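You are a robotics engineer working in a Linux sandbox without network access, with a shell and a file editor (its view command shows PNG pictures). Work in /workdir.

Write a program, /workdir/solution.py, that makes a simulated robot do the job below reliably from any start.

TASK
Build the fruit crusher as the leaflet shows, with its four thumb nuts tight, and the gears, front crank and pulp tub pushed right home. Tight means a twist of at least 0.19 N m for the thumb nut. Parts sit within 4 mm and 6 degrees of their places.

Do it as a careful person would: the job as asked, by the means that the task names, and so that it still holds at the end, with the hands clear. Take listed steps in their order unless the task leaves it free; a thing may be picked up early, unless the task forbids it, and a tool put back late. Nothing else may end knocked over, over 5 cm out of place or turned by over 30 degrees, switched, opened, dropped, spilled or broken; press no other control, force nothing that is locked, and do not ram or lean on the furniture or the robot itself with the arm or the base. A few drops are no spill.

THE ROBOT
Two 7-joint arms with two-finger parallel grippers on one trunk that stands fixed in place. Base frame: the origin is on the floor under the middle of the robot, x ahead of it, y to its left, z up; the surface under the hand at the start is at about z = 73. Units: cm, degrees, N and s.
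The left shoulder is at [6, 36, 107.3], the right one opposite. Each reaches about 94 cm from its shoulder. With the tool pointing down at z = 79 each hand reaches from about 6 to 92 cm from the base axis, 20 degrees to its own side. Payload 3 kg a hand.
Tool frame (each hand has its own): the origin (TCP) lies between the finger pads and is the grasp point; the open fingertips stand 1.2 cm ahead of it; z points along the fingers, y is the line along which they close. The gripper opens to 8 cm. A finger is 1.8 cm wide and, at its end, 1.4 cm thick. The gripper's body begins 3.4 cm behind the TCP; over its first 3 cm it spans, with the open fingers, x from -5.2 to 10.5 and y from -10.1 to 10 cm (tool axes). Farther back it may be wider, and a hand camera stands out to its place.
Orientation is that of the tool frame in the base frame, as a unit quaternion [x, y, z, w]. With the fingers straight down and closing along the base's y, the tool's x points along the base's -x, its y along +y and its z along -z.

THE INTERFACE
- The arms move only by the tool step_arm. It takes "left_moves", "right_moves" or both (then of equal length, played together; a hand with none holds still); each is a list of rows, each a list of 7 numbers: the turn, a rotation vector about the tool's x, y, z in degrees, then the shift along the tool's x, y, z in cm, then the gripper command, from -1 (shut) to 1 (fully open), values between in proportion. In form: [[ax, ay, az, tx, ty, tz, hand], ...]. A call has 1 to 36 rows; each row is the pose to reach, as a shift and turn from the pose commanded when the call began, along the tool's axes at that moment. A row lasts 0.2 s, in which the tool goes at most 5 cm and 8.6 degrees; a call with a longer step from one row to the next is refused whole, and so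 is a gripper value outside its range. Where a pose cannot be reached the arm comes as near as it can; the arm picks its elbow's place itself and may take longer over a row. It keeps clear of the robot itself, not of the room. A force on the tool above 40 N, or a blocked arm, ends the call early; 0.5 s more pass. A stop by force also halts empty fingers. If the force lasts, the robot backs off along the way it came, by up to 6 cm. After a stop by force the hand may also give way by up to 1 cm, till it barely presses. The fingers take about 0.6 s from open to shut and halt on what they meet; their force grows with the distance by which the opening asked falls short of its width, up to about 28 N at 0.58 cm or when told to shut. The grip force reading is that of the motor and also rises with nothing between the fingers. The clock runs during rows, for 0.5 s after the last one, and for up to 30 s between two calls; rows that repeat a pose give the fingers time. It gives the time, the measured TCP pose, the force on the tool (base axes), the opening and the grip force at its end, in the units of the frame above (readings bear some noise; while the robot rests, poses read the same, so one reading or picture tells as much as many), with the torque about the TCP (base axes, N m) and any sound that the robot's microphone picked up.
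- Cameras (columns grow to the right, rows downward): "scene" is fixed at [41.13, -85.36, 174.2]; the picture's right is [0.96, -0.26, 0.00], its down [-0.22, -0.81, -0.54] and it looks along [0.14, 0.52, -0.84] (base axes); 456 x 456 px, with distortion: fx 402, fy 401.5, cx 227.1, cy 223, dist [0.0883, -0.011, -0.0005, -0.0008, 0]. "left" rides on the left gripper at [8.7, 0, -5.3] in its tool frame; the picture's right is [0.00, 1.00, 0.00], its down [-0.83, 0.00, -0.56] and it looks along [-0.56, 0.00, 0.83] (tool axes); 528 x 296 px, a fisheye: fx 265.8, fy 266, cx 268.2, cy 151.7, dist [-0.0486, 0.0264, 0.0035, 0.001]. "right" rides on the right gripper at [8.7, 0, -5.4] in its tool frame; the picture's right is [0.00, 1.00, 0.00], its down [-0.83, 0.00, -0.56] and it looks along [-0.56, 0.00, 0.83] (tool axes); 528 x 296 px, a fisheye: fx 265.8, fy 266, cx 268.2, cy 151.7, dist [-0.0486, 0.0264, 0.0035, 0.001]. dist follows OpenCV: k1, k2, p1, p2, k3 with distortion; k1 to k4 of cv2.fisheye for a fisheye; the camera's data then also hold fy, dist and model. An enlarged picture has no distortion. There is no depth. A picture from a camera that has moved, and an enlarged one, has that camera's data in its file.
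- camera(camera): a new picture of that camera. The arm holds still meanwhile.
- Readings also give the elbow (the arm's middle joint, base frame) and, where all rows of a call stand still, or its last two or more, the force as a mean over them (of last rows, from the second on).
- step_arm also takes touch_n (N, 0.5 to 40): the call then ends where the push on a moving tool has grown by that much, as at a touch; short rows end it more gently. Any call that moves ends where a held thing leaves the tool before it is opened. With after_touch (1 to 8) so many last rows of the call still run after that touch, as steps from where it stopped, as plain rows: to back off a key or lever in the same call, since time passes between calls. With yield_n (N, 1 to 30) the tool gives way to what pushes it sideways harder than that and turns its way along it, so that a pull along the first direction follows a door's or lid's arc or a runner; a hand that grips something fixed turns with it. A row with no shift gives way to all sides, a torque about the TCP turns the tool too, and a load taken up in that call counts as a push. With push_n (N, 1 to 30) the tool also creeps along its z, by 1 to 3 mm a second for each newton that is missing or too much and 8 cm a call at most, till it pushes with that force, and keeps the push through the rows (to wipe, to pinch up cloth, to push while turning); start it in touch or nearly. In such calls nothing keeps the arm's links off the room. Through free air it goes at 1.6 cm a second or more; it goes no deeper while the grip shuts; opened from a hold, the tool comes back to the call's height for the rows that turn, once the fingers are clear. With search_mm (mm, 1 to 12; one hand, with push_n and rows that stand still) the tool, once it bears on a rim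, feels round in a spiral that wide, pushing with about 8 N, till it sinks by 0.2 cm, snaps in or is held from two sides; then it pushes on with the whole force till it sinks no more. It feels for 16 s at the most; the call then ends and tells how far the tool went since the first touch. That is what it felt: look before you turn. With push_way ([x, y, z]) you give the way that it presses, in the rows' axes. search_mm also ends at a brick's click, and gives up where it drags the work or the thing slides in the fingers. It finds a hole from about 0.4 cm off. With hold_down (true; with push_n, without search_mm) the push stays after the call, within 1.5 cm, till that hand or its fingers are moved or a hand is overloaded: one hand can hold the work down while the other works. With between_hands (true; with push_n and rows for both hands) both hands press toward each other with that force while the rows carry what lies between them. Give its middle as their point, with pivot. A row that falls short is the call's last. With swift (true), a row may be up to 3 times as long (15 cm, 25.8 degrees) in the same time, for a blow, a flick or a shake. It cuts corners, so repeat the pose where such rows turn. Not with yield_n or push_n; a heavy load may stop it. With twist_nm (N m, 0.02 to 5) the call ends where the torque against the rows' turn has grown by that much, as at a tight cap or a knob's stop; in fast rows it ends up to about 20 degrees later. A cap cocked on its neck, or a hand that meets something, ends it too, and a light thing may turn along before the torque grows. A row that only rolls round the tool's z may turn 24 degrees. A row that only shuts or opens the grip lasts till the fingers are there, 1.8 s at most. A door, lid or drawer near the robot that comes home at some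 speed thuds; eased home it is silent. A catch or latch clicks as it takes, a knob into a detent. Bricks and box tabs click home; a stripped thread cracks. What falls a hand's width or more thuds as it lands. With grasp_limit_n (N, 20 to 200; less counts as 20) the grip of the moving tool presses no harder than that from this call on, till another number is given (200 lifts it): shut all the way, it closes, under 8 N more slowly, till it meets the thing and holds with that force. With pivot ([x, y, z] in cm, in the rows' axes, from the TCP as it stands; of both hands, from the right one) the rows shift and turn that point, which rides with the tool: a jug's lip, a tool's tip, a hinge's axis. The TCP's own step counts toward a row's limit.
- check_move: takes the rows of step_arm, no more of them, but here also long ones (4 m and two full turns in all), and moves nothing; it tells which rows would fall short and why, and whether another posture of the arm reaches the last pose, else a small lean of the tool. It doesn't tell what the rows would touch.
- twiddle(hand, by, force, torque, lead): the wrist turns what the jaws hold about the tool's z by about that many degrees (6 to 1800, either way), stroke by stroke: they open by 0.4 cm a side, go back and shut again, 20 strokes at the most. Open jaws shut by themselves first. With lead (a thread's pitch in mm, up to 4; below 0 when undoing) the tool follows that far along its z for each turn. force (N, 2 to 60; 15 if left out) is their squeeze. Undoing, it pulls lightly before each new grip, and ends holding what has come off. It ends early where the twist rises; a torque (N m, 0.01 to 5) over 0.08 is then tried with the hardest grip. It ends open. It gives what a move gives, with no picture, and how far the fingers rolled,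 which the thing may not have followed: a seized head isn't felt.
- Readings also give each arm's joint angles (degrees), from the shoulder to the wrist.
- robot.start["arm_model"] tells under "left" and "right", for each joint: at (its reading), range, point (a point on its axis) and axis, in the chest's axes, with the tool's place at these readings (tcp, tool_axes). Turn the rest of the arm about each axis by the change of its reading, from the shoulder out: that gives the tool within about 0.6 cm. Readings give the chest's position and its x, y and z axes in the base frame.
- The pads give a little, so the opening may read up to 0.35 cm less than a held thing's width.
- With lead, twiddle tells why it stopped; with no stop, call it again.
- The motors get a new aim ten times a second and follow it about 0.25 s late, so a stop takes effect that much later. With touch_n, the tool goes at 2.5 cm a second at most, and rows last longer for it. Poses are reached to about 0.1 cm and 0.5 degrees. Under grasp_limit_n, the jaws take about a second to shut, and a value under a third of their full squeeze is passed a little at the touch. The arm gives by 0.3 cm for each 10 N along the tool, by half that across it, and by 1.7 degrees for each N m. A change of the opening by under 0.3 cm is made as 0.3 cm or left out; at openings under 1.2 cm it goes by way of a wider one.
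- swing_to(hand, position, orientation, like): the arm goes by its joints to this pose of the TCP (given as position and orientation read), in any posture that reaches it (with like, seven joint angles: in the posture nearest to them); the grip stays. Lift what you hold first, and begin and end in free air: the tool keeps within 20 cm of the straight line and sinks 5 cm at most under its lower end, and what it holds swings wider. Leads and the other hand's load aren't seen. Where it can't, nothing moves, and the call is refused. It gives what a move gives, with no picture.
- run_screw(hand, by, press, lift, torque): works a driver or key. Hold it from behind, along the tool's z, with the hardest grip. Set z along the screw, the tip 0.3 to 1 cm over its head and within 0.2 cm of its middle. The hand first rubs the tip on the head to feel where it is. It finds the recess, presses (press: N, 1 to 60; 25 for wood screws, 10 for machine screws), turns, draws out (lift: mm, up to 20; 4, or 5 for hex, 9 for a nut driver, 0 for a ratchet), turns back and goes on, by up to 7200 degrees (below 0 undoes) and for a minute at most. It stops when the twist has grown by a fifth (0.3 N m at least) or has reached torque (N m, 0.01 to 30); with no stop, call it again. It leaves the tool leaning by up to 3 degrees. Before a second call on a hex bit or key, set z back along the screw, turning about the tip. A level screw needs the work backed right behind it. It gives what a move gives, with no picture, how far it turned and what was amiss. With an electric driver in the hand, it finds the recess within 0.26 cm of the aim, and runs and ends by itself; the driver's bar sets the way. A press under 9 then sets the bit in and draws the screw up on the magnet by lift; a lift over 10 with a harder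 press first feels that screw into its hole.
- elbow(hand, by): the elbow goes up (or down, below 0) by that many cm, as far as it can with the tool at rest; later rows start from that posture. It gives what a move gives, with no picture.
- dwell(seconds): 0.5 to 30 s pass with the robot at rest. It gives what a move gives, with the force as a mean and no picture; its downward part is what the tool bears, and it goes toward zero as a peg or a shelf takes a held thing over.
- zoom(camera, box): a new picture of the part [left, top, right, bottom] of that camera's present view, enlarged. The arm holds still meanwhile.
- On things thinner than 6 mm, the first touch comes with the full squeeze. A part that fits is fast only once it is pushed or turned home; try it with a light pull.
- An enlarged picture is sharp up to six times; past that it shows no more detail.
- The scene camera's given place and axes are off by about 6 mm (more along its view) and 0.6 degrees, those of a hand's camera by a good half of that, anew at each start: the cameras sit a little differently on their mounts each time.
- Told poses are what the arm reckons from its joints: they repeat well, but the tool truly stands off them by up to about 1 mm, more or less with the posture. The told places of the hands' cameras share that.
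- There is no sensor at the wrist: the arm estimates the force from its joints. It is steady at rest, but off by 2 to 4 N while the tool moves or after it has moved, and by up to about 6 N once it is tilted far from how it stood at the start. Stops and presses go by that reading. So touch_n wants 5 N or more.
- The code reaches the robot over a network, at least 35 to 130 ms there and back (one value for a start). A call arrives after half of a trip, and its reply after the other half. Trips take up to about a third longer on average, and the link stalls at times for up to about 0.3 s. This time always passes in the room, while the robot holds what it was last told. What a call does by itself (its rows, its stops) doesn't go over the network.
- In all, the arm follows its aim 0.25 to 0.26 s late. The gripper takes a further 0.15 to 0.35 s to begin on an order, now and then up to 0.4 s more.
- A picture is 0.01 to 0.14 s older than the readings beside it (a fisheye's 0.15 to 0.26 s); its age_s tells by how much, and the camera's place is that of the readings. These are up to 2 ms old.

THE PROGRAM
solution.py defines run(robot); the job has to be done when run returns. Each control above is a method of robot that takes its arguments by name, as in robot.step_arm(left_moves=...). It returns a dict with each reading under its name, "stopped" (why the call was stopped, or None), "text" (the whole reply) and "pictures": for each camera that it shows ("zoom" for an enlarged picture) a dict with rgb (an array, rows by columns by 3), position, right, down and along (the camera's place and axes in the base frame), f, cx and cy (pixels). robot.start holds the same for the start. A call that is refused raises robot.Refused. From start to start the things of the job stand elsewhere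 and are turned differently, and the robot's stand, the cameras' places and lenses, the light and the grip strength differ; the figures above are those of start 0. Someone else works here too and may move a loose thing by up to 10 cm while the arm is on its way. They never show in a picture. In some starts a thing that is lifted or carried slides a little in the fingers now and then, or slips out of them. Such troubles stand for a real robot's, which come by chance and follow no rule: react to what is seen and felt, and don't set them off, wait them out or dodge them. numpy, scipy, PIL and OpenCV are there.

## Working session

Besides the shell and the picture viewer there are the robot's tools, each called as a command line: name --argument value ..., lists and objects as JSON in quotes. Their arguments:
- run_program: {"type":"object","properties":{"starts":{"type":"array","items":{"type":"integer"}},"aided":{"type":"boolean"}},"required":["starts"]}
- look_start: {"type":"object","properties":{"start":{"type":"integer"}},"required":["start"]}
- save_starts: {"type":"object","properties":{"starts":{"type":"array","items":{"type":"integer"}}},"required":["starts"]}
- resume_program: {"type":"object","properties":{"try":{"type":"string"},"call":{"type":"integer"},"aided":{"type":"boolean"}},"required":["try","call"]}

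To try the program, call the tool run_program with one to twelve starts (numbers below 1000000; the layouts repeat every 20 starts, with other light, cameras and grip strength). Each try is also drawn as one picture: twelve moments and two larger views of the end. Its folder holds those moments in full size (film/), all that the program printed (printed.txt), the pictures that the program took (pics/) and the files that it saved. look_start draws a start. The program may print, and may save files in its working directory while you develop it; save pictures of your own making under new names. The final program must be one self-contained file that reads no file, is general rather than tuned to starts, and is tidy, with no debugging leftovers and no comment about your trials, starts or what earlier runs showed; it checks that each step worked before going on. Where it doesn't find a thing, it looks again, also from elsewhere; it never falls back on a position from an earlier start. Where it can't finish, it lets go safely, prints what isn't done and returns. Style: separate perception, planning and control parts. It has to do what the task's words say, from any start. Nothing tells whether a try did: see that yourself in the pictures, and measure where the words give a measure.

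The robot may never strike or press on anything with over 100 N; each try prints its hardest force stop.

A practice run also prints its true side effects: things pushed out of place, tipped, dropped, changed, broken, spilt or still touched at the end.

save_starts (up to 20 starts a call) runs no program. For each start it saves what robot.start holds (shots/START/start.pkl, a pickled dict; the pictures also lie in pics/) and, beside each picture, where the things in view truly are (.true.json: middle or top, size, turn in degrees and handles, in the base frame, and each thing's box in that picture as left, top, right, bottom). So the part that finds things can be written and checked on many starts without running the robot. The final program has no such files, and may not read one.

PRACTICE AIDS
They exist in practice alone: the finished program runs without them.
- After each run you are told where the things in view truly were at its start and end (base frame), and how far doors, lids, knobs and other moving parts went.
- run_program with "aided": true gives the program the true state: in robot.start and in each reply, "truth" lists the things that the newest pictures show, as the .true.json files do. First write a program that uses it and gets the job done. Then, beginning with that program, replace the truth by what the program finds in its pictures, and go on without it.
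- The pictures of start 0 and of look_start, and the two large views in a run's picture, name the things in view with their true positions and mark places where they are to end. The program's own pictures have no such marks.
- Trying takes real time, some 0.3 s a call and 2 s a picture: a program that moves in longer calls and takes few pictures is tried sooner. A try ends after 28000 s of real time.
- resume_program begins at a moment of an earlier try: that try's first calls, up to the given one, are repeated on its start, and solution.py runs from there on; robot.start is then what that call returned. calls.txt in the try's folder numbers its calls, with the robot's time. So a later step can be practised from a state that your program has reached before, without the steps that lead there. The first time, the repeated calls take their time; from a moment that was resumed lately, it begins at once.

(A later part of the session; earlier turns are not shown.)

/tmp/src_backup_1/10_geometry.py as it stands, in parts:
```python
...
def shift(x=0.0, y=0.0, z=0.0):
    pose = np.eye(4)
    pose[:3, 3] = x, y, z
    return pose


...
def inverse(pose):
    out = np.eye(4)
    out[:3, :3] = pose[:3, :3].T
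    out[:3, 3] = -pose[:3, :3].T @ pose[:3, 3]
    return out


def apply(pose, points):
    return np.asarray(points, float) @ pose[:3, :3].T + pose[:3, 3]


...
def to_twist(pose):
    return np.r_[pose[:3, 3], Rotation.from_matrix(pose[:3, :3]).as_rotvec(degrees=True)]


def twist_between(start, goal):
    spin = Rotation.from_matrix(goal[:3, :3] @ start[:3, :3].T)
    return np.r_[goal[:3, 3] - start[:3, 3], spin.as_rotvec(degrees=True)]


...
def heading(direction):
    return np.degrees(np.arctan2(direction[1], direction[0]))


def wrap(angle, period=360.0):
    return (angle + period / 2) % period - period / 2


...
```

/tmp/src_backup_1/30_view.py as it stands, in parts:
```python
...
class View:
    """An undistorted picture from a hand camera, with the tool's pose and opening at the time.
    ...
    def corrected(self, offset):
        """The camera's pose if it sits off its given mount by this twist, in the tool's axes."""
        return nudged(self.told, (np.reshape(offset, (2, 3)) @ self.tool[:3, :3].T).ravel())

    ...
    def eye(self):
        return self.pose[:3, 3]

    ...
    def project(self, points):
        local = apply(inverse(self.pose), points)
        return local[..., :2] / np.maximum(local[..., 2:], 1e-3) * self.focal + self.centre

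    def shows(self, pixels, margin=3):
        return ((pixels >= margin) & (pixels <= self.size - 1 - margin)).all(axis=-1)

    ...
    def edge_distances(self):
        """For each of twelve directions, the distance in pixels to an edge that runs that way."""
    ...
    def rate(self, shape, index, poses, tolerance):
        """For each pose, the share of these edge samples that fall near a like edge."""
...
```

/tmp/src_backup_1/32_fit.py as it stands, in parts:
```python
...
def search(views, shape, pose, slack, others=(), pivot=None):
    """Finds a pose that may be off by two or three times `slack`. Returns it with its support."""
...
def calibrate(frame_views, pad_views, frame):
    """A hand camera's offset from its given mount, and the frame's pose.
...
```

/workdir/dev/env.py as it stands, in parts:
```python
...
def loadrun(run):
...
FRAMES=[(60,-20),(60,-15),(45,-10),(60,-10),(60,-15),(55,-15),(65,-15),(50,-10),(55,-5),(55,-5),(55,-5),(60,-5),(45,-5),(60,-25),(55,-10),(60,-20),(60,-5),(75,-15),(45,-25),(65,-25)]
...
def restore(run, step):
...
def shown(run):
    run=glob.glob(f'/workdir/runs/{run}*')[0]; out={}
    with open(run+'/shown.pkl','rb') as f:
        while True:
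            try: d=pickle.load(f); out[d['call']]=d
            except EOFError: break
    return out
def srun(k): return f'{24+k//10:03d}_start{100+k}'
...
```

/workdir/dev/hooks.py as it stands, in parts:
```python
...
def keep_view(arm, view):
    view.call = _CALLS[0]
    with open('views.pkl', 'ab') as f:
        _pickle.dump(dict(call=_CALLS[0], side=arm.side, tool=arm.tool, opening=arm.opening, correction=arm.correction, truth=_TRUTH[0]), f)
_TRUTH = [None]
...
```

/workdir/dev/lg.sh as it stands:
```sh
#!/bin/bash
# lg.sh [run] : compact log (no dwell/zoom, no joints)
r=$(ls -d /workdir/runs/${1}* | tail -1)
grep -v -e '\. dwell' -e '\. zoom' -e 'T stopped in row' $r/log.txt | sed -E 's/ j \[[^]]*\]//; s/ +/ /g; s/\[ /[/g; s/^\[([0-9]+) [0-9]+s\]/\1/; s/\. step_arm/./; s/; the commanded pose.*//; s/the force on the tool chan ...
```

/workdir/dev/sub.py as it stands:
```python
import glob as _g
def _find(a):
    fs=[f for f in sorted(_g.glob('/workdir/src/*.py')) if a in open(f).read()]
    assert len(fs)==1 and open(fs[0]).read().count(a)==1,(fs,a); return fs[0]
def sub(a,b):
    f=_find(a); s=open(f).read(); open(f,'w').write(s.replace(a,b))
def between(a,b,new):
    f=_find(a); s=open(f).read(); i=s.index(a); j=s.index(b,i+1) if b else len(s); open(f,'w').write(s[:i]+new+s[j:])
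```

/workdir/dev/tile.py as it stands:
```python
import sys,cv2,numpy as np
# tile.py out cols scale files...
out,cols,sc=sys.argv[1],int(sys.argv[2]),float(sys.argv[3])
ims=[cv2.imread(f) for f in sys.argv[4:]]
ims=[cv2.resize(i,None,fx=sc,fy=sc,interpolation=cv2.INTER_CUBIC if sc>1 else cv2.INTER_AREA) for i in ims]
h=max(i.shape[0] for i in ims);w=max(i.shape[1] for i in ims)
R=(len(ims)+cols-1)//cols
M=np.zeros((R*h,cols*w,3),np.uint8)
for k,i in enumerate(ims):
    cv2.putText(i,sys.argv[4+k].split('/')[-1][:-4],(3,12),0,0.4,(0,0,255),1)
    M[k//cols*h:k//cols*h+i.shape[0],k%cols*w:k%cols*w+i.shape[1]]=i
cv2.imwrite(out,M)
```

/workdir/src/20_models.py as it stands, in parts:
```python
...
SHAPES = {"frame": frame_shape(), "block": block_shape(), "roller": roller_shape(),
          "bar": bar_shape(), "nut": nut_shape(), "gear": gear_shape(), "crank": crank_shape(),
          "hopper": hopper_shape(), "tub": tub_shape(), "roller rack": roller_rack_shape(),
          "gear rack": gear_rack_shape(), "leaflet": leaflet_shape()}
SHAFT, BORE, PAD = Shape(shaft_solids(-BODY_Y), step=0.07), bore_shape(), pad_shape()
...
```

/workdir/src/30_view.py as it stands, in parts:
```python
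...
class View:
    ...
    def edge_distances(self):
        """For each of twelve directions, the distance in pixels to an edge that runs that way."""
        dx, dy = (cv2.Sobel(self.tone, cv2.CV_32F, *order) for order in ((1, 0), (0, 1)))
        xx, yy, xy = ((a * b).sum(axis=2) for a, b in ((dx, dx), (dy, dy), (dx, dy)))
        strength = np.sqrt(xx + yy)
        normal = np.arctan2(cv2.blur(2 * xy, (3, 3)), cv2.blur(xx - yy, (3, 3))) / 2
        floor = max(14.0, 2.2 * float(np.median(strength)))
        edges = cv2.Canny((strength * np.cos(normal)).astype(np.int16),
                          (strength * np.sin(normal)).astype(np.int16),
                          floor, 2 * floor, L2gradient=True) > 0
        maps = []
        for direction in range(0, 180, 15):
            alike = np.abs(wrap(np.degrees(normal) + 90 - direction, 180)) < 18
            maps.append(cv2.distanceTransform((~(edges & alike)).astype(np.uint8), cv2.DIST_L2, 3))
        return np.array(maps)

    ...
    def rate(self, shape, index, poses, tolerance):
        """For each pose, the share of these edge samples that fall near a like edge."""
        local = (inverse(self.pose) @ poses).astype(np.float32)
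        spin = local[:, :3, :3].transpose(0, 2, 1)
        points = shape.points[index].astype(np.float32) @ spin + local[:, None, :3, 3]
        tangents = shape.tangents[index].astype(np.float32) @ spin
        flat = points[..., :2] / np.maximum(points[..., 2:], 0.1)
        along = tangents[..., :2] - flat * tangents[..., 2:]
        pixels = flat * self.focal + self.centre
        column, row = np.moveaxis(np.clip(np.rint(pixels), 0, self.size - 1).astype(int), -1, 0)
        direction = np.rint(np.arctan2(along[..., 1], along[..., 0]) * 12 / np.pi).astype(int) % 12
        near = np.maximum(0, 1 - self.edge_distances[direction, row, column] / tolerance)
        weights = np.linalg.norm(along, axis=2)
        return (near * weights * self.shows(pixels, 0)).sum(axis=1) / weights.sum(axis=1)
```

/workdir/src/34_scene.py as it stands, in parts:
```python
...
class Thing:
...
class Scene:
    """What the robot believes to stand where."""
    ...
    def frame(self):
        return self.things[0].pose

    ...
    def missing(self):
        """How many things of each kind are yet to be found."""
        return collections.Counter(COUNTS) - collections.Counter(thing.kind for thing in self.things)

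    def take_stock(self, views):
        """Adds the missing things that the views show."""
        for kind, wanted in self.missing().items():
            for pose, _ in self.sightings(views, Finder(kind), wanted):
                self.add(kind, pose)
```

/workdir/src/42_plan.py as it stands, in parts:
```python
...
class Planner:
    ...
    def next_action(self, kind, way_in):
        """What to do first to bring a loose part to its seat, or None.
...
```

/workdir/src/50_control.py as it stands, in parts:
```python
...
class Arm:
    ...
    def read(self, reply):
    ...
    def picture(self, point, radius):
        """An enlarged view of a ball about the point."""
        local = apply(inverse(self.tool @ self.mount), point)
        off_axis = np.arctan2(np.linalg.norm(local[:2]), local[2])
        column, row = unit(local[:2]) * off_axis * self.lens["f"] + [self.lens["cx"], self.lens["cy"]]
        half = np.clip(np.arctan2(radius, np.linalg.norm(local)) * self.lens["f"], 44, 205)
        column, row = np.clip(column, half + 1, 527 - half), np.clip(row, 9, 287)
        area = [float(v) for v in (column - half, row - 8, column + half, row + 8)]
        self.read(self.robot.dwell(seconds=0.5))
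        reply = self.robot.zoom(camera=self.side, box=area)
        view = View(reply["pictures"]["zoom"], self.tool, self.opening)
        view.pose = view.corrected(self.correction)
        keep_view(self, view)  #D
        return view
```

```bash
cd /workdir && dmesg 2>/dev/null | grep -i -E 'killed|oom' | tail -3; cat > dev/t_mem.py <<'EOF'
import resource
rss=lambda: resource.getrusage(resource.RUSAGE_SELF).ru_maxrss//1024
exec(open('/workdir/dev/env.py').read())
print('import',rss())
run=srun(int(sys.argv[1]))
b=restore(run,1); V=[v for v in loadrun(run) if 460<v.focal<485 and v.opening>7 and v.call<90]
print('views',rss())
sc=Scene(); sc.level=b.scene.level; sc.things.append(Thing('frame',b.scene.frame)); t0=time.time(); sc.take_stock(V)
print('stock',rss(),round(time.time()-t0),sc.missing())
b.planner.next_action('block',[b.scene.frame@shift(2.6,5.6,z) for z in (15.7,11.2)]); print('plan',rss())
EOF
python3 dev/t_mem.py 3
cat > /tmp/e.py <<'EOF'
exec(open('/workdir/dev/sub.py').read())
sub('"""For each of twelve directions, the distance in pixels to an edge that runs that way."""','"""For each of twelve directions, the distance to an edge that runs that way, in 1/4 pixels."""')
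sub('''            maps.append(cv2.distanceTransform((~(edges & alike)).astype(np.uint8), cv2.DIST_L2, 3))
''','''            distances = cv2.distanceTransform((~(edges & alike)).astype(np.uint8), cv2.DIST_L2, 3)
            maps.append(np.minimum(4 * distances + 0.5, 255).astype(np.uint8))
''')
sub('''        local = (inverse(self.pose) @ poses).astype(np.float32)
''','''        if len(poses) > 500:
            return np.concatenate([self.rate(shape, index, half, tolerance)
                                   for half in np.array_split(poses, 2)])
        local = (inverse(self.pose) @ poses).astype(np.float32)
''')
sub("self.edge_distances[direction, row, column] / tolerance)","self.edge_distances[direction, row, column] / min(4 * tolerance, 255))")
EOF
python3 /tmp/e.py; python3 dev/t_mem.py 3; sed -n 95,192p src/10_geometry.py
```

```text
import 110
views 176
stock 445 21 Counter()
plan 445
import 110
views 177
stock 256 21 Counter()
plan 256
    spans = [(-s, s) if np.isscalar(s) else s for s in (xs, ys, zs)]
    return np.array(list(itertools.product(*spans)), float)


def ring(radius, z, sides=32, phase=0.0):
    angles = np.radians(phase) + np.arange(sides) * 2 * np.pi / sides
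    return np.c_[radius * np.cos(angles), radius * np.sin(angles), np.full(sides, float(z))]


def lathe(*profile, sides=32):
    """The corners of a convex body of revolution about z, from (radius, z) pairs."""
    return np.vstack([ring(radius, z, sides) for radius, z in profile])


def square(half, z):
    return ring(half * np.sqrt(2), z, 4, 45)


def outside_by(hull, points):
    """How far each point lies outside a flat convex hull, negative inside."""
    return (points[..., :2] @ hull.equations[:, :2].T + hull.equations[:, 2]).max(axis=-1)


class Shape:
    """A rigid thing made of convex solids.

    `marks` are closed loops on its faces, such as the rims of holes, each with its face's normal.
    """

    def __init__(self, solids, marks=(), step=0.25):
        self.solids = [np.asarray(solid, float) for solid in solids]
        self.corners = np.vstack(self.solids)
        self.middle = (self.corners.min(axis=0) + self.corners.max(axis=0)) / 2
        self.radius = np.linalg.norm(self.corners - self.middle, axis=1).max()
        hulls = [ConvexHull(solid) for solid in self.solids]
        faces = [np.unique(hull.equations.round(6) + 0.0, axis=0) for hull in hulls]
        self.planes = np.vstack(faces)
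        self.first_plane = np.cumsum([0] + [len(f) for f in faces[:-1]])
        edges = [edge for hull in hulls for edge in self._hull_edges(hull)]
        self.lines = np.array([edge[:2] for edge in edges])
        samples = self._sample(edges, step)
        samples = samples[self._on_crease(samples)]
        loops = [(a, b, normal, normal) for loop, normal in marks
                 for a, b in zip(loop, np.roll(loop, -1, axis=0))]
        sharp = np.einsum("ij,ij->i", samples[:, 2], samples[:, 3]) < 0.92
        if loops:
            samples = np.vstack([samples, self._sample(loops, step)])
        self.sharp = np.r_[sharp, np.ones(len(samples) - len(sharp), bool)]
        self.points, self.tangents = samples[:, 0], samples[:, 1]
        self.normals = samples[:, 2:]

    @staticmethod
    def _hull_edges(hull):
        for face, neighbours in enumerate(hull.neighbors):
            for corner, other in enumerate(neighbours):
                normals = hull.equations[[face, other], :3]
                if other > face and normals[0] @ normals[1] < 0.9999:
                    yield (*hull.points[np.delete(hull.simplices[face], corner)], *normals)

    @staticmethod
    def _sample(edges, step):
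        """Rows of (point, tangent as long as the piece of edge it stands for, two normals)."""
        rows = []
        for start, end, first, second in edges:
            count = max(1, int(round(np.linalg.norm(end - start) / step)))
            piece = (end - start) / count
            rows += [(start + piece * (k + 0.5), piece, first, second) for k in range(count)]
        return np.array(rows)

    def _on_crease(self, samples):
        """False for edges that lie buried, or flush with a neighbouring solid."""
        points, first, second = samples[:, 0], samples[:, 2], samples[:, 3]
        across, out = unit(first - second) * 0.02, unit(first + second) * 0.02
        filled = sum((self.distance(points + d) < 0).astype(int) for d in (across, -across, out))
        return filled % 2 == 0

    def distance(self, points):
        """A lower bound of each point's distance from the shape, negative inside."""
        heights = points @ self.planes[:, :3].T + self.planes[:, 3]
        return np.maximum.reduceat(heights, self.first_plane, axis=1).min(axis=1)

    def hides(self, eye, points, swell=-0.01):
        """Whether the shape, grown by `swell`, stands between the eye and each point."""
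        if not len(points):
            return np.zeros(0, bool)
        heights = points @ self.planes[:, :3].T + self.planes[:, 3] - swell
        rates = (eye - points) @ self.planes[:, :3].T
        rates[np.abs(rates) < 1e-9] = 1e-9
        crossing = -heights / rates
        enter = np.maximum.reduceat(np.where(rates < 0, crossing, 0), self.first_plane, axis=1)
        leave = np.minimum.reduceat(np.where(rates > 0, crossing, 1), self.first_plane, axis=1)
        return (np.maximum(enter, 0) < np.minimum(leave, 1)).any(axis=1)

    def outline(self, eye):
        """The indices of the edge samples that show from the eye."""
        facing = np.einsum("ijk,ik->ij", self.normals, eye - self.points) > 0
        shown = np.flatnonzero((self.sharp & facing.any(axis=1)) | (facing[:, 0] != facing[:, 1]))
        return shown[~self.hides(eye, self.points[shown])]
```

```bash
cd /workdir && dev/lg.sh 029_start120 300 | awk '$1>=335 && $1<=392' | grep -v 'T head pan' | cut -c1-250 | head -60
```

```text
335 . r 4 [-0.25 0.06 0.71 0.21 -0.11 1.56 -1. ] {'touch_n': 10} p [51.15 -14.22 92.19] F [0.4 0.1 0.9] w 2.43 g 40.6 
337 load nut [-0.11 -0.26 0.04 -0.9 0.98 0.65] 0.919
337 frame [-0.05 -0.09 -0.14 0.06 0.13 0.02] 0.696
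337 line up [0.03 -0.06 -0.14 0.38 0.23 1.53]
338 . r 1 [-0.41 0.21 -1.53 -0.03 -0.06 0.14 -1. ] {'touch_n': 10} p [51.17 -14.37 92.03] F [0.7 1.2 -0.3] w 2.43 g 39.6 
340 load nut [-0.12 -0.28 0.04 -1.01 1.09 0.05] 0.878
340 frame [-0.03 -0.13 -0.13 0.11 0.17 0. ] 0.691
340 line up [0.02 0.07 0.01 -0.23 0.03 -0.35]
341 . r 4 [0.23 0.03 0.34 -0.01 0.08 0.59 -1. ] {'touch_n': 9} p [51.22 -14.29 91.45] F [0. 2. -0.4] w 2.43 g 40.3 
341 slide [0.01 0.02 0.02 0.23 -0.14 0.35] 
342 . r 22 [0.23 0.15 0.34 0.04 0.01 1.72 -1. ] {'touch_n': 6} p [51.21 -14.32 90.51] F [0.7 0.5 1.4] w 2.43 g 39.9 stopped in row 15 (right hand): TOUCH
342 slide [-0. -0.03 0.78 -0.23 0.09 -0. ] stopped in row 15 (right hand): TOUCH
343 . twiddle r 0 {'by': 1260, 'force': 15, 'torque': 0.36, 'lead': 1.5} p [51.49 -14.36 90.26] F [-1.1 0.5 -0.1] w 3.86 g 0.1 
344 . twiddle r 0 {'by': 1260, 'force': 15, 'torque': 0.36, 'lead': 1.5} p [51.5 -14.3 89.89] F [0.5 0.7 0.8] w 3.86 g 0.0 
345 . twiddle r 0 {'by': 1260, 'force': 15, 'torque': 0.36, 'lead': 1.5} p [51.47 -14.36 89.78] F [0. 0.6 -0.8] w 3.85 g 0.0 the twist at the wrist rose to the torque asked for
346 . twiddle r 0 {'by': 1260, 'force': 15, 'torque': 0.36, 'lead': 1.5} p [51.47 -14.36 89.78] F [1.3 1. -0.9] w 3.86 g 0.0 the twist at the wrist rose to the torque asked for
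347 . r 8 [0. 0. 0. 0. 0. -7.5 -0.04] p [51.54 -14.3 97.31] F [0.7 0.8 0. ] w 3.86 g 0.1 
349 frame [0.02 -0.12 0.02 0.04 0.22 -0.02] 0.652
349 inspect nut [-8.47 5.61 14.99 0.49 0.07 -0.12] 0.755
349 ===== 11 rear right thumb nut
349 action Move right nut [42.22 7.28 74.63] -0.459 direct
350 . r 9 [-0.01 -0.69 21.83 -0.33 23.51 13.5 -0.04] p [42.17 7.26 83.73] F [0.6 1. 0.3] w 3.86 g 0.1 
352 locate nut [-0.19 -0.26 -0.06 -0.41 -0.12 -0.95] 0.805
353 . r 4 [0.29 0.11 1.08 0.17 -0.14 3.5 -0.04] p [42.02 7.1 80.2 ] F [0.5 0.2 0. ] w 3.86 g 0.1 
354 . r 10 [0.06 -0.01 -0.18 -0.01 -0.03 3.96 -0.04] {'touch_n': 10} p [42.02 7.06 76.3 ] F [1.5 0.3 0.4] w 3.86 g 0.0 
355 . r 1 [0. 0. 0. 0. 0. 0. -1.] p [42.03 7.05 76.31] F [1.7 0.2 0.5] w 2.43 g 40.3 
356 . r 7 [0. 0. 0. 0. -0.03 -5. -1. ] p [42.06 7.07 81.26] F [-1. -0.4 -2.2] w 2.43 g 40.4 
358 load nut [-0.05 -0.27 0.05 -1.57 0.16 -0.21] 0.917
359 . r 14 [1.09 -0.57 0.85 -12.89 -10.5 -14.88 -1. ] p [55.2 -3.09 96.22] F [0.3 2.1 -1.4] w 2.43 g 40.3 
360 . r 13 [-0.25 0.22 -0.07 -13.16 -22.12 3.33 -1. ] p [68.41 -25.22 93.66] F [0.4 1.5 0.9] w 2.43 g 40.2 
362 load nut [-0.11 -0.26 0.11 -1.57 0.72 0.4 ] 0.829
362 frame [-0.12 -0.2 0.04 0.46 0.38 0.03] 0.707
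362 line up [-0.27 -0.32 -1.36 0.59 -0.07 0.48]
363 . r 4 [-0.59 -0.08 -0.48 0.27 -0.28 1.36 -1. ] {'touch_n': 10} p [68.13 -25.53 92.29] F [0.9 0.7 1.1] w 2.43 g 40.1 
365 load nut [-0.06 -0.28 0.02 -1.57 0.2 0.41] 0.867
365 frame [-0.16 -0.2 0.1 0.45 0.28 0.13] 0.777
365 line up [0.03 0. -0.03 0.01 0.46 0.13]
366 . r 4 [-0.02 0.45 -0.14 -0.03 0.02 0.63 -1. ] {'touch_n': 9} p [68.23 -25.51 91.72] F [0.4 0.6 1.5] w 2.43 g 40.3 
366 slide [0.06 0.02 0.05 0.56 -0.11 -0.13] 
367 . r 22 [0.56 0.11 -0.14 0.07 0.03 1.75 -1. ] {'touch_n': 6} p [68.25 -25.53 91.01] F [1.1 0.8 0.8] w 2.43 g 39.9 stopped in row 14 (right hand): TOUCH
367 slide [0.08 -0.01 1.04 0.33 -0.11 0.21] stopped in row 14 (right hand): TOUCH
368 . twiddle r 0 {'by': 1260, 'force': 15, 'torque': 0.36, 'lead': 1.5} p [68.19 -25.44 90.86] F [-0.6 1.7 -0.2] w 0.0 g 22.9 the grip shut on nothing
369 . r 8 [0. 0. 0. 0. 0. -7.5 -1. ] p [68.22 -25.31 98.38] F [-0.3 0.5 -0.3] w 0.0 g 23.3 
371 frame [0.1 -0.07 -0.03 0.04 0.22 0.01] 0.678
371 inspect nut [8.65 -5.57 15.57 -1.01 -1.02 -0.02] 0.111
372 . r 5 [-0.73 18.43 1.64 -0.06 -0.17 -5.18 -1. ] p [68.4 -25.22 103.57] F [-1.6 -0.2 -1.8] w 0.0 g 23.0 
374 frame [0.09 -0.18 0.04 0.25 0.21 -0.06] 0.767
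374 inspect nut [8.3 -5.88 14.04 2.57 0.68 -0.1 ] 0.13
375 . r 15 [-34.16 0.12 93.92 0.53 -0.73 0.19 -1. ] p [68.76 -26.03 103.55] F [-0.9 -0.2 -1.5] w 0.0 g 22.8 
377 frame [-0.05 -0.15 -0.19 0.31 0.16 -0.01] 0.755
377 inspect nut [8.54 -5.6 11.27 -0.44 1.48 -0.11] 0.313
377 SETBACK rear right thumb nut the nut is not on the frame
379 . r 9 [16.98 -0.02 -47.02 6.05 -3.75 -5.19 1. ] p [63.42 -26.34 110.5 ] F [-1.2 -0.9 0.1] w 7.97 g 0.0 
381 sightings nut [([76.7, -48.3], 0.37), ([76.7, -48.3], 0.39)]
382 . r 10 [25.66 9.22 -54.57 -5.21 1.42 -2.2 1. ] p [68.74 -23.98 110.78] F [-2.2 -1.2 -1. ] w 7.97 g 0.0 
384 sightings nut [([76.9, -47.8], 0.42), ([76.9, -47.9], 0.44)]
384 action Move right nut [40.68 0.32 74.63] 0.378 direct
385 . r 14 [-19.2 -25.95 71.58 -24.85 34.71 16.84 -0.04] p [40.8 0.36 83.77] F [0.1 1.7 0.2] w 3.8 g 0.1 
387 locate nut [-0.21 -0.21 -0.02 -0.16 -0.41 0.19] 0.838
388 . r 4 [-0.01 -0.36 -0.17 0.37 -0.24 3.49 -0.04] p [40.32 0.15 80.29] F [0.6 -1. 0. ] w 3.8 g 0.1 
```

```bash
cd /workdir && python3 - <<'EOF'
import re,glob
for f in sorted(glob.glob('runs/02[79]*/log.txt')):
    out=[];last=None;new=False
    for l in open(f):
        m=re.match(r'\[(\d+) \d+s\]\s+\. step_arm ([lr]) .* w ([\d.]+) g ([\d.]+)',l)
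        if m: last=m
        if ' action ' in l: new=True
        m=re.match(r'\[(\d+) \d+s\] load (\w+) \[([^\]]*)\]',l)
        if m and new:
            new=False; v=[float(x) for x in m[3].split()]
            out.append(f'{m[2][:2]}{last[2].upper()}:{v[1]:+.2f}/{float(last[4]):.0f}')
    if out: print(f[5:17],' '.join(out))
EOF
python3 dev/tile.py view/t.png 3 0.8 runs/029_start120/o0358.jpg runs/029_start120/o0365.jpg runs/029_start120/o0371.jpg; grep calibrated runs/029_start120/log.txt
```

```text
027_start122 blR:-0.26/33 blR:-0.22/33
027_start129 blL:+0.03/27 blR:+0.04/27 blR:-0.23/27 blR:-0.24/27 roR:-0.29/27 roR:-0.28/26 baR:-0.29/27 baR:-0.09/27 baR:-0.26/27 nuL:+0.08/27 nuR:-0.18/28 nuR:-0.17/27 nuL:+0.09/27 geR:-0.17/27 geR:-0.14/27 crL:-0.03/27 crR:-0.23/27 crR:-0.23/27 crR:-0.26/27 crR:-0.26/28 crR:-0.26/27
027_start131 blL:+0.02/38 blL:-0.02/38 blL:+0.08/38 blR:-0.16/38 blR:+0.02/38 blR:-0.11/38 roR:-0.23/38 roR:-0.22/38 baR:-0.21/38 baL:+0.03/38 baR:-0.07/38 nuR:-0.02/38 nuR:-0.06/38 nuL:+0.07/38 nuR:-0.06/38 geR:+0.03/38 geR:+0.04/38 crR:-0.18/38 crR:-0.17/38 crR:-0.20/38 crR:-0.16/38 crR:-0.15/38 crR:-0.21/38
027_start132 blR:-0.14/23 blR:-0.18/23 blR:-0.23/23 blR:-0.26/24 blR:-0.03/23 roR:-0.17/23 roR:-0.13/23 baL:+0.10/23 baR:-0.23/23 baR:-0.10/22 nuR:-0.24/23 nuR:-0.24/23 nuR:-0.25/24 nuR:-0.25/23 geR:-0.24/24
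027_start137 blR:-0.20/41 blL:+0.11/41 blL:+0.07/41 blR:-0.25/41 blR:-0.20/41 blR:-0.17/41 roR:-0.05/41 roR:-0.05/41 baR:-0.02/42 baR:-0.24/41 baR:-0.05/41 nuR:-0.21/41 nuL:+0.14/41 nuR:-0.25/41 nuR:-0.23/41 geR:-0.21/41 geR:-0.22/41 crR:-0.14/41 crR:-0.16/41 crR:-0.17/41 crR:-0.20/41 crR:-0.18/41 crR:-0.17/41
027_start138 blR:-0.21/25 blR:-0.17/25 blL:-0.01/25 blR:-0.16/25 blR:-0.12/25 roR:-0.17/25 roR:-0.20/25 baL:+0.02/25
029_start120 blR:-0.02/40 blR:-0.04/40 blR:-0.11/40 blL:+0.07/40 blR:-0.08/40 roR:-0.04/40 roR:-0.06/40 baR:-0.04/40 baR:-0.09/40 nuR:-0.29/40 nuR:-0.29/40 nuR:-0.27/40 nuR:-0.25/40
029_start124 blR:-0.03/27 blR:+0.03/27 blR:-0.16/27 blR:-0.01/27 blR:-0.12/26 roR:+0.06/27 roR:+0.05/27 baR:+0.00/27 baR:-0.02/27 baR:+0.04/27 nuR:+0.03/27 nuR:-0.03/27 nuR:-0.14/27 nuR:-0.12/27 nuR:-0.14/27 geR:-0.11/28 geR:-0.08/26 geR:-0.13/27 crR:+0.02/27
029_start133 blR:+0.32/35 blR:+0.03/35 blR:+0.24/35 blL:-0.16/35 blR:+0.31/35 roR:+0.20/35 roR:+0.18/35 baR:+0.11/35
[24 24s] calibrated right [ 0.4  -0.44 -0.21 -0.02  0.01 -0.31] [ 59.9  -20.03  73.06  -0.02  -0.07   0.17]
[63 65s] calibrated left [ 0.3   0.14 -0.46  0.1   0.43 -0.18] [ 60.04 -19.96  72.98  -0.01  -0.06  -0.09]
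```

View /workdir/view/t.png

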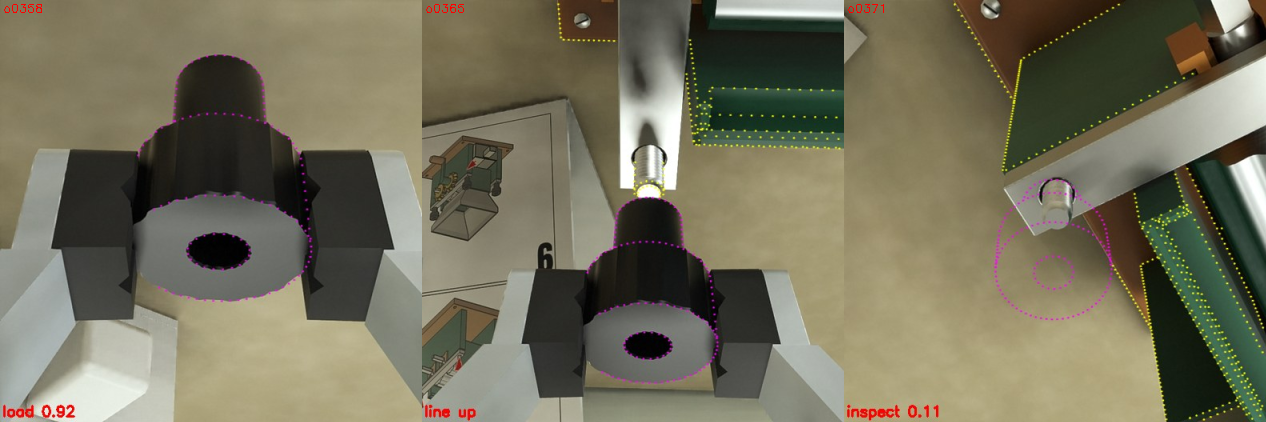

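```bash
cd /workdir && cat > dev/t_pads.py <<'EOF'
exec(open('/workdir/dev/env.py').read())
for run in sys.argv[1:]:
    V=loadrun(run); print(run)
    for side in ('right','left'):
        W=[v for v in V if v.side==side]; corr=W[-1].correction; out=[]
        for v in W:
            v.pose=v.corrected(corr); pads=[p for _,p in v.screens[:2]]; v.screens=[]
            if not all(v.shows(v.project(apply(p,PAD.corners))).all() for p in pads): continue
            ys=[]
            for p in pads:
                q,r=search([v],PAD,p,[.01,.15,.01,.01,.01,.01],(),v.tool)
                ys.append(((inverse(v.tool)@q)[1,3],r))
            if min(r for _,r in ys)>.55:
                out.append(f'{v.call}:w{v.opening:.1f} c{(ys[0][0]+ys[1][0])/2:+.2f} d{ys[0][0]-ys[1][0]-v.opening:+.2f}')
        print(side,corr.round(2),' | '.join(out))
EOF
python3 dev/t_pads.py 029_start120 029_start133
```

```text
029_start120
right [ 0.4  -0.44 -0.21 -0.02  0.01 -0.31] 20:w6.5 c+0.00 d-0.00 | 23:w2.0 c+0.00 d-0.01 | 146:w2.5 c-0.06 d-0.02 | 201:w2.1 c-0.03 d+0.04 | 269:w2.5 c-0.06 d-0.01
left [ 0.3   0.14 -0.46  0.1   0.43 -0.18] 59:w6.5 c+0.00 d+0.02 | 62:w1.9 c+0.00 d+0.00
029_start133
right [-0.38  0.13  0.63 -0.02 -0.29  0.19] 21:w6.5 c-0.01 d+0.01 | 24:w2.0 c+0.00 d-0.01 | 113:w2.5 c+0.03 d-0.00 | 135:w2.5 c+0.24 d-0.03 | 193:w2.1 c+0.18 d-0.02 | 214:w1.7 c+0.18 d-0.02 | 217:w2.1 c+0.17 d-0.03 | 239:w1.7 c+0.21 d-0.01 | 242:w2.9 c+0.20 d-0.02
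left [ 0.49 -0.16 -0.74 -0.37 -0.13 -0.07] 56:w6.5 c+0.00 d-0.01 | 59:w2.0 c+0.00 d-0.01 | 76:w8.0 c-0.12 d-0.04 | 159:w4.1 c-0.16 d-0.03
```

```bash
cd /workdir && cat > /tmp/a.py <<'EOF'
exec(open('/workdir/dev/env.py').read())
import re
for run in ('029_start120','029_start133','027_start131'):
    V={v.call:v for v in loadrun(run)}; print(run); rows=[]
    for l in open(glob.glob(f'/workdir/runs/{run}')[0]+'/log.txt'):
        m=re.match(r'\[(\d+) \d+s\]\s+\. step_arm ([lr]) .* j \[([^\]]*)\]',l)
        if m: J=m[3]
        m=re.match(r'\[(\d+) \d+s\] load (\w+) \[([^\]]*)\]',l)
        if m and int(m[1]) in V and m[2] in('block','nut','gear'):
            v=V[int(m[1])]
            if v.side=='right': rows.append((round(wrap(heading(-v.tool[:3,0]))),m[1],m[2],[float(x) for x in m[3].split()][:3],(inverse(v.tool)@v.told)[:3,3].round(2).tolist(),J.split()[6]))
    for r in sorted(rows): print(*r)
EOF
python3 /tmp/a.py | awk 'NR%2==1 || /start/'
```

```text
029_start120
-180 143 block [-0.38, -0.06, 0.05] [8.54, 0.1, -5.32] -157
-179 120 block [-0.17, -0.05, -0.09] [8.53, 0.12, -5.33] -150
-2 304 nut [0.01, -0.29, 0.0] [8.74, -0.1, -5.26] 58
-1 331 nut [-0.06, -0.29, 0.06] [8.81, -0.14, -5.27] 56
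-1 396 nut [-0.06, -0.26, 0.11] [8.77, -0.09, -5.31] 11
0 334 nut [-0.19, -0.29, 0.12] [8.76, -0.12, -5.29] 28
0 399 nut [-0.02, -0.28, 0.08] [8.75, -0.11, -5.31] 10
1 340 nut [-0.12, -0.28, 0.04] [8.77, -0.13, -5.31] 26
1 365 nut [-0.06, -0.28, 0.02] [8.76, -0.11, -5.34] 11
56 139 block [-0.04, -0.11, -0.04] [8.8, 0.02, -5.28] -8
94 116 block [0.04, -0.04, -0.07] [8.74, 0.11, -5.33] -36
180 100 block [-0.13, -0.07, 0.06] [8.54, 0.07, -5.29] -148
029_start133
-1 142 block [0.21, 0.3, 0.08] [8.7, 0.16, -5.3] 13
0 183 block [0.07, 0.29, 0.06] [8.7, 0.14, -5.29] 12
0 96 block [-0.02, 0.31, 0.03] [8.67, 0.17, -5.29] 21
16 89 block [-0.06, 0.32, 0.05] [8.63, 0.18, -5.29] 47
142 113 block [0.03, 0.03, 0.01] [8.57, -0.1, -5.33] -76
180 116 block [0.1, -0.0, 0.04] [8.61, -0.16, -5.29] -154
027_start131
-180 193 block [-0.04, -0.04, 0.05] [8.79, -0.01, -5.3] -144
-159 171 block [-0.05, 0.02, 0.04] [8.76, 0.07, -5.23] -117
-31 475 gear [-0.07, 0.04, 0.11] [8.53, 0.07, -5.29] 11
0 442 gear [-0.09, -0.06, -0.05] [8.5, -0.01, -5.31] 16
0 478 gear [-0.1, -0.06, 0.05] [8.49, -0.02, -5.35] 21
1 409 nut [-0.03, -0.04, 0.08] [8.5, 0.02, -5.31] 33
2 412 nut [-0.03, -0.08, 0.09] [8.5, -0.01, -5.3] 32
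7 352 nut [0.03, -0.06, -0.03] [8.5, -0.04, -5.31] 58
150 186 block [-0.05, -0.11, 0.02] [8.8, -0.07, -5.32] -78
180 155 block [0.15, -0.03, -0.15] [8.83, 0.02, -5.32] -144
180 331 nut [0.03, -0.04, -0.11] [8.81, -0.0, -5.31] -144
```

```bash
cd /workdir
cat > /tmp/e.py <<'EOF'
exec(open('/workdir/dev/sub.py').read())
sub('''        view = View(reply["pictures"]["zoom"], self.tool, self.opening)
''','''        picture = dict(reply["pictures"]["zoom"], position=(self.tool @ self.mount)[:3, 3])
        view = View(picture, self.tool, self.opening)
''')
sub('"""An enlarged view of a ball about the point."""','"""An enlarged view of a ball about the point; its eye is reckoned from the tool\'s reading."""')
EOF
python3 /tmp/e.py
python3 - <<'EOF'
p='/workdir/dev/hooks.py'; s=open(p).read(); s=s.replace("correction=arm.correction, truth","correction=arm.correction, told=view.told, truth"); open(p,'w').write(s)
EOF
cat > /tmp/a.py <<'EOF'
exec(open('/workdir/dev/env.py').read())
for run in sys.argv[1:]:
    k=int(run.split('start')[1])%20; b=restore(run,1); V=loadrun(run); S=shown(run); print(run)
    for arm in (b.right,b.left):
        W=[v for v in V if v.side==arm.side]
        A=np.vstack([np.c_[v.tool[:3,:3],np.eye(3)] for v in W]); y=np.concatenate([(v.told-v.tool)[:3,3] for v in W]); x=np.linalg.lstsq(A,y,rcond=None)[0]
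        print(' mount+bias',x.round(2),'res',(A@x-y).std().round(3))
        for v in W: v.told[:3,3]=(v.tool@arm.mount)[:3,3]; v.pose=v.told
        pads=[v for v in W if v.opening<7][:2]; i=W.index(pads[0]); corr,fr=calibrate(W[i-3:i],pads,b.scene.frame)
        print(' ',arm.side,corr.round(2),(to_twist(fr)-[*FRAMES[k],73,0,0,0]).round(2),'old',(to_twist(b.frames[arm])-[*FRAMES[k],73,0,0,0]).round(2),'own',calibrate.found[12:].reshape(-1,6).std(0).round(2))
        out=[]
        for v in W:
            s=S.get(v.call)
            if s and s['txt']=='line up' and s['items'][0][0] in('nut','block'):
                v.pose=v.corrected(corr); kind,T=s['items'][0]; others=[(SHAPES[n],p) for n,p in s['others']]
                T2,r=search([v],SHAPES[kind],T,[.15,.15,.15,1,1.5,.5],others,v.tool@shift(z=.33))
                F2,r2=search([v],SHAPES['frame'],fr,[.12]*3+[.15]*3,others+[(SHAPES[kind],T2)],shift(*v.tool[:3,3]))
                piv=shift(*v.tool[:3,3])
                print('    ',v.call,kind,round(wrap(heading(-v.tool[:3,0]))),'y',(inverse(v.tool)@T2)[1,3].round(2),'frame',twist_between(piv,F2@inverse(fr)@piv).round(2),round(r2,2))
EOF
python3 /tmp/a.py 029_start120 029_start133
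```

```text
029_start120
 mount+bias [ 8.66  0.   -5.34 -0.1  -0.1  -0.03] res 0.016
  right [ 0.18 -0.14 -0.23  0.05  0.05 -0.15] [-0.    0.09  0.05  0.   -0.05  0.01] old [-0.1  -0.03  0.06 -0.02 -0.07  0.17] own [0.01 0.   0.01 0.02 0.02 0.01]
     97 block -180 y 0.02 frame [ 0.02 -0.02 -0.02 -0.03 -0.14 -0.02] 0.8
     100 block 180 y 0.01 frame [ 0.06 -0.03  0.05 -0.03 -0.23 -0.  ] 0.75
     120 block -179 y -0.01 frame [-0.   -0.01 -0.01 -0.05 -0.17 -0.04] 0.91
     123 block -180 y 0.01 frame [ 0.04 -0.02  0.03 -0.02 -0.19 -0.01] 0.83
     143 block -180 y 0.0 frame [ 0.04 -0.04  0.02  0.07 -0.08  0.01] 0.77
     146 block 180 y -0.0 frame [ 0.02 -0.03  0.03  0.06 -0.1   0.01] 0.77
     187 block 0 y 0.05 frame [ 0.02  0.01 -0.05  0.04 -0.04  0.03] 0.74
     190 block -1 y 0.03 frame [ 0.05 -0.04 -0.08  0.36  0.04  0.03] 0.72
     308 nut 1 y 0.05 frame [-0.07  0.06  0.16 -0.15  0.38 -0.19] 0.62
     311 nut 2 y 0.02 frame [-0.08  0.    0.07 -0.15  0.26 -0.03] 0.72
     334 nut 0 y 0.02 frame [ 0.05 -0.    0.01  0.06  0.45 -0.09] 0.63
     337 nut -1 y 0.01 frame [ 0.   -0.   -0.1  -0.    0.03 -0.04] 0.65
     340 nut 1 y 0.04 frame [ 0.01  0.02 -0.11  0.02  0.03 -0.06] 0.63
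     362 nut 0 y 0.04 frame [-0.01 -0.02  0.04  0.13  0.28 -0.15] 0.61
     365 nut 1 y 0.03 frame [-0.05 -0.03  0.07  0.37  0.23  0.04] 0.66
     396 nut -1 y 0.01 frame [-0.   -0.03  0.03  0.28  0.28 -0.11] 0.63
     399 nut 0 y 0.01 frame [-0.05 -0.03  0.06  0.37  0.28 -0.01] 0.66
 mount+bias [ 8.67  0.02 -5.33  0.06  0.03  0.02] res 0.012
  left [ 0.43  0.08 -0.43  0.08  0.41 -0.22] [-0.02  0.02 -0.03  0.   -0.03 -0.07] old [ 0.04  0.04 -0.02 -0.01 -0.06 -0.09] own [0.01 0.01 0.01 0.03 0.04 0.  ]
029_start133
 mount+bias [ 8.66  0.   -5.35 -0.03  0.16 -0.05] res 0.017
  right [-0.51 -0.19  0.56 -0.09 -0.24  0.02] [ 0.1   0.01  0.05 -0.01 -0.03 -0.1 ] old [ 0.05  0.16  0.04 -0.02 -0.03 -0.26] own [0.01 0.01 0.01 0.04 0.02 0.01]
     93 block 0 y -0.01 frame [-0.03 -0.01 -0.05 -0.13 -0.12 -0.01] 0.89
     96 block 0 y -0.0 frame [-0.05 -0.01  0.03 -0.16 -0.13 -0.08] 0.81
     116 block 180 y 0.0 frame [-0.03  0.03  0.02 -0.19 -0.37 -0.11] 0.89
     119 block 179 y 0.0 frame [-0.01 -0.    0.05 -0.17 -0.41 -0.01] 0.84
     139 block -1 y -0.01 frame [-0.03 -0.04  0.   -0.06 -0.27  0.08] 0.92
     142 block -1 y -0.01 frame [-0.02 -0.02 -0.01  0.03 -0.21 -0.01] 0.85
     180 block 0 y 0.01 frame [-0.   -0.   -0.01 -0.01 -0.17  0.05] 0.76
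     183 block 0 y 0.0 frame [ 0.05 -0.03 -0.04  0.34 -0.07  0.01] 0.67
 mount+bias [ 8.6   0.01 -5.23  0.   -0.08  0.06] res 0.012
  left [ 0.5   0.02 -0.78 -0.29  0.15  0.01] [ 0.01 -0.08  0.13 -0.01 -0.03 -0.13] old [ 0.01 -0.08  0.13 -0.01 -0.03 -0.13] own [nan nan nan nan nan nan]
numpy/_core/_methods.py:222: RuntimeWarning: Degrees of freedom <= 0 for slice
  ret = _var(a, axis=axis, dtype=dtype, out=out, ddof=ddof,
numpy/_core/_methods.py:180: RuntimeWarning: invalid value encountered in divide
  arrmean = um.true_divide(arrmean, div, out=arrmean,
numpy/_core/_methods.py:211: RuntimeWarning: invalid value encountered in divide
  ret = um.true_divide(
```

```bash
cd /workdir && dev/lg.sh 029_start133 230 | awk '($1>=251 && $1<=262) || ($1>=281 && $1<=300) || $1>=311' | grep -v -E 'T (head pan|stops)' | head -50; echo; dev/lg.sh 029_start120 250 | grep -B4 -A3 'passed its limit\|hardest at 40' | head -12
```

```text
251 locate bar [0.31 0.09 -0.03 0.13 0.2 -0. ] 0.959
252 . r 5 [-0.01 0.12 -0.21 0.1 0.39 3.58 -0.28] p [41.42 -22.55 78.49] F [0.5 -1. 1.6] w 2.88 g 0.0 
253 . r 11 [-0.09 0.12 0.43 0.01 -0.05 4.06 -0.28] {'touch_n': 10} p [41.42 -21.43 74.5 ] F [0.5 0.2 0.3] w 2.88 g 0.1 
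254 . r 1 [0. 0. 0. 0. 0. 0. -1.] p [41.4 -21.44 74.5 ] F [0.2 0.9 -1.3] w 1.66 g 35.1 
255 . r 7 [0. 0. 0. 1.32 0.01 -4.82 -1. ] p [41.47 -21.49 79.55] F [-0.6 -0.6 -2.7] w 1.66 g 35.0 
257 load bar [0.08 0.11 -0. 0.69 -1.34 0.08] 0.834
258 . r 16 [6.64 9.28 -39.51 11.36 9.5 -11.38 -1. ] p [51.79 -14.6 93.48] F [-0.6 -1.2 -2.3] w 1.66 g 35.2 
259 . r 15 [23.84 -2.17 -51.47 -10.17 6.42 -1.6 -1. ] p [62.84 -19.3 91.79] F [0.8 -1.2 0.4] w 1.66 g 35.4 
261 load bar [-0.06 0.3 -0.17 1.39 -1.87 0.32] 0.802
261 frame [-0.12 0.12 -0.02 -0.02 -0.24 0.03] 0.68
261 line up [-0.3 -0.11 -1.65 0.44 0.39 0.31]
262 . r 5 [-0.33 0.4 -0.42 -0.17 -0.14 1.67 -1. ] {'touch_n': 10} p [62.58 -19.49 90.09] F [-0.2 1.6 -2. ] w 1.66 g 34.9 
281 locate bar [-0.02 -0.02 -0.06 -0.27 -0.29 -0.04] 0.939
282 . r 5 [0.19 -0.66 -0.14 0.05 -0.07 3.6 -0.28] p [51.2 -41.69 78.48] F [-2.4 -2. 5.1] w 2.86 g 0.0 
283 . r 11 [0.55 0.25 0.43 0.08 0.07 4.03 -0.28] {'touch_n': 10} p [51.14 -41.69 77.86] F [-0.9 -3.7 2.3] w 2.86 g 0.0 stopped in row 4 (right hand): TOUCH
283 SETBACK right keeper bar something is in the way of the bar
285 . r 8 [0. 0. 0. -0.05 0.03 -4. -0.28] {'touch_n': 25} p [51.2 -41.48 81.83] F [0.6 0.9 0.2] w 2.86 g 0.1 
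285 action Move right bar [51.16 -41.6 73.46] 7.312 direct
286 . r 5 [-0.26 0.14 -0.14 0.07 -0.09 -0.12 -0.28] p [51.14 -41.61 82.05] F [-1.8 -0.4 0.8] w 2.86 g 0.1 
288 locate bar [0.02 0.03 -0.01 0. 0.06 0.01] 0.891
289 . r 5 [-0.03 0.09 0.42 -0.02 0.08 3.62 -0.28] p [51.14 -41.64 78.46] F [-1.5 -4.9 4.7] w 2.86 g 0.1 
290 . r 11 [0.89 0.08 -0.15 -0.02 0.03 4.02 -0.28] {'touch_n': 10} p [51.19 -41.69 77.8 ] F [-0.9 -4.2 0.8] w 2.86 g 0.2 stopped in row 4 (right hand): TOUCH
290 SETBACK right keeper bar something is in the way of the bar
292 . r 8 [0. 0. 0. 0. 0.05 -4. -0.28] {'touch_n': 25} p [51.06 -41.43 81.75] F [-1.5 0.6 0.2] w 2.86 g 0.0 
293 . r 1 [1.15 0.1 -0.11 0.1 0.26 0.04 -0.28] p [51.1 -41.31 81.81] F [-1.3 -5.8 0.8] w 2.86 g 0.1 
293 action Move right bar [51.18 -41.57 73.45] 7.369 direct
294 . r 5 [-1.18 0.09 -0.27 -0.06 -0.23 -0.13 -0.28] p [51.12 -41.4 81.85] F [-1.3 -0.1 2. ] w 2.86 g 0.0 
296 locate bar [-0.01 -0.02 0.02 -0. -0.01 -0. ] 0.945
297 . r 4 [-0.49 -0.15 0.19 -0.04 -0.13 3.4 -0.28] p [51.18 -41.42 81.5 ] F [0.7 0.1 -0.5] w 2.86 g 0.1 stopped in row 2 (right hand): the force on the tool passed its limit at 40 N (the readings are from after the stop)
297 SETBACK right keeper bar the right arm fell short stopped in row 2 (right hand): the force on the tool passed its limit at 40 N (the readings are from after the stop)
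299 . r 8 [0. 0. 0. -0. -0.03 -4. -0.28] {'touch_n': 25} p [51.12 -41.34 85.54] F [1. 1. -1.9] w 2.86 g 0.0 
299 action Move right bar [51.17 -41.59 73.47] 7.72 direct
300 . r 4 [-0.26 -0.15 0.31 -0.03 -0.19 3.58 -0.28] p [51.15 -41.61 81.96] F [0.9 -0.9 0.4] w 2.86 g 0.1 
311 . r 11 [0.32 0.31 0.22 0.06 0.04 4.05 -0.28] {'touch_n': 10} p [51.19 -41.65 76.62] F [-1.6 -1. 0.3] w 2.86 g 0.0 stopped in row 7 (right hand): TOUCH
311 SETBACK right keeper bar something is in the way of the bar
312 . r 18 [1.14 -0.66 59.31 30.8 -33.93 -35.77 -0.28] p [19.93 -75.08 112.31] F [0.1 -0.1 0. ] w 2.86 g 0.1 
312 SETBACK clear the right arm fell short 
314 . r 3 [-0.66 0.91 -0. -0.8 -0.4 0.69 -0.28] p [19.96 -75.99 111.71] F [0.9 1.3 1.3] w 2.86 g 0.1 

134 . r 5 [0.02 -0.36 0.21 0.18 -0.23 3.66 -0.07] p [47.96 -5.57 78.99] F [-1.3 3.6 0.5] w 3.67 g 0.1 
134 T head pan, tilt: [-11.9, 51.7]
135 . r 10 [0.39 0.07 -0.31 0.02 0.04 3.96 -0.07] {'touch_n': 10} p [47.28 -6.39 75.19] F [-0.7 1. 0.5] w 3.67 g 0.0 
135 T head pan, tilt: [-11.9, 51.7]
136 . r 1 [0. 0. 0. 0. 0. 0. -1.] p [47.27 -6.4 75.17] F [-0.5 0.3 -0.7] w 2.46 g 39.6 stopped in row 1 (right hand): the force on the tool passed its limit at 40 N (the readings are from after the stop)
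136 T head pan, tilt: [-11.9, 51.7] | stops so far: 1, the hardest at 40 N | stopped in row 1 (right hand): the force on the tool passed its limit at 40 N (the readings are from after the stop)
137 . r 7 [-0. 0. 0. 1.26 -0.02 -4.84 -1. ] p [47.3 -6.41 80.19] F [0. 1.4 -0.2] w 2.46 g 39.5 
137 T head pan, tilt: [-11.9, 51.7] | stops so far: 1, the hardest at 40 N
138 T head pan, tilt: [-11.9, 51.7] | stops so far: 1, the hardest at 40 N
139 load block [-0.04 -0.11 -0.04 -0.42 0.08 -0.27] 0.911
140 . r 19 [7.32 -9.39 -53.4 4.97 -10.29 -13.14 -1. ] p [54.94 -13.36 94.16] F [-1.2 2.9 -2.3] w 2.45 g 39.6 
140 T head pan, tilt: [-11.9, 51.7] | stops so far: 1, the hardest at 40 N
```

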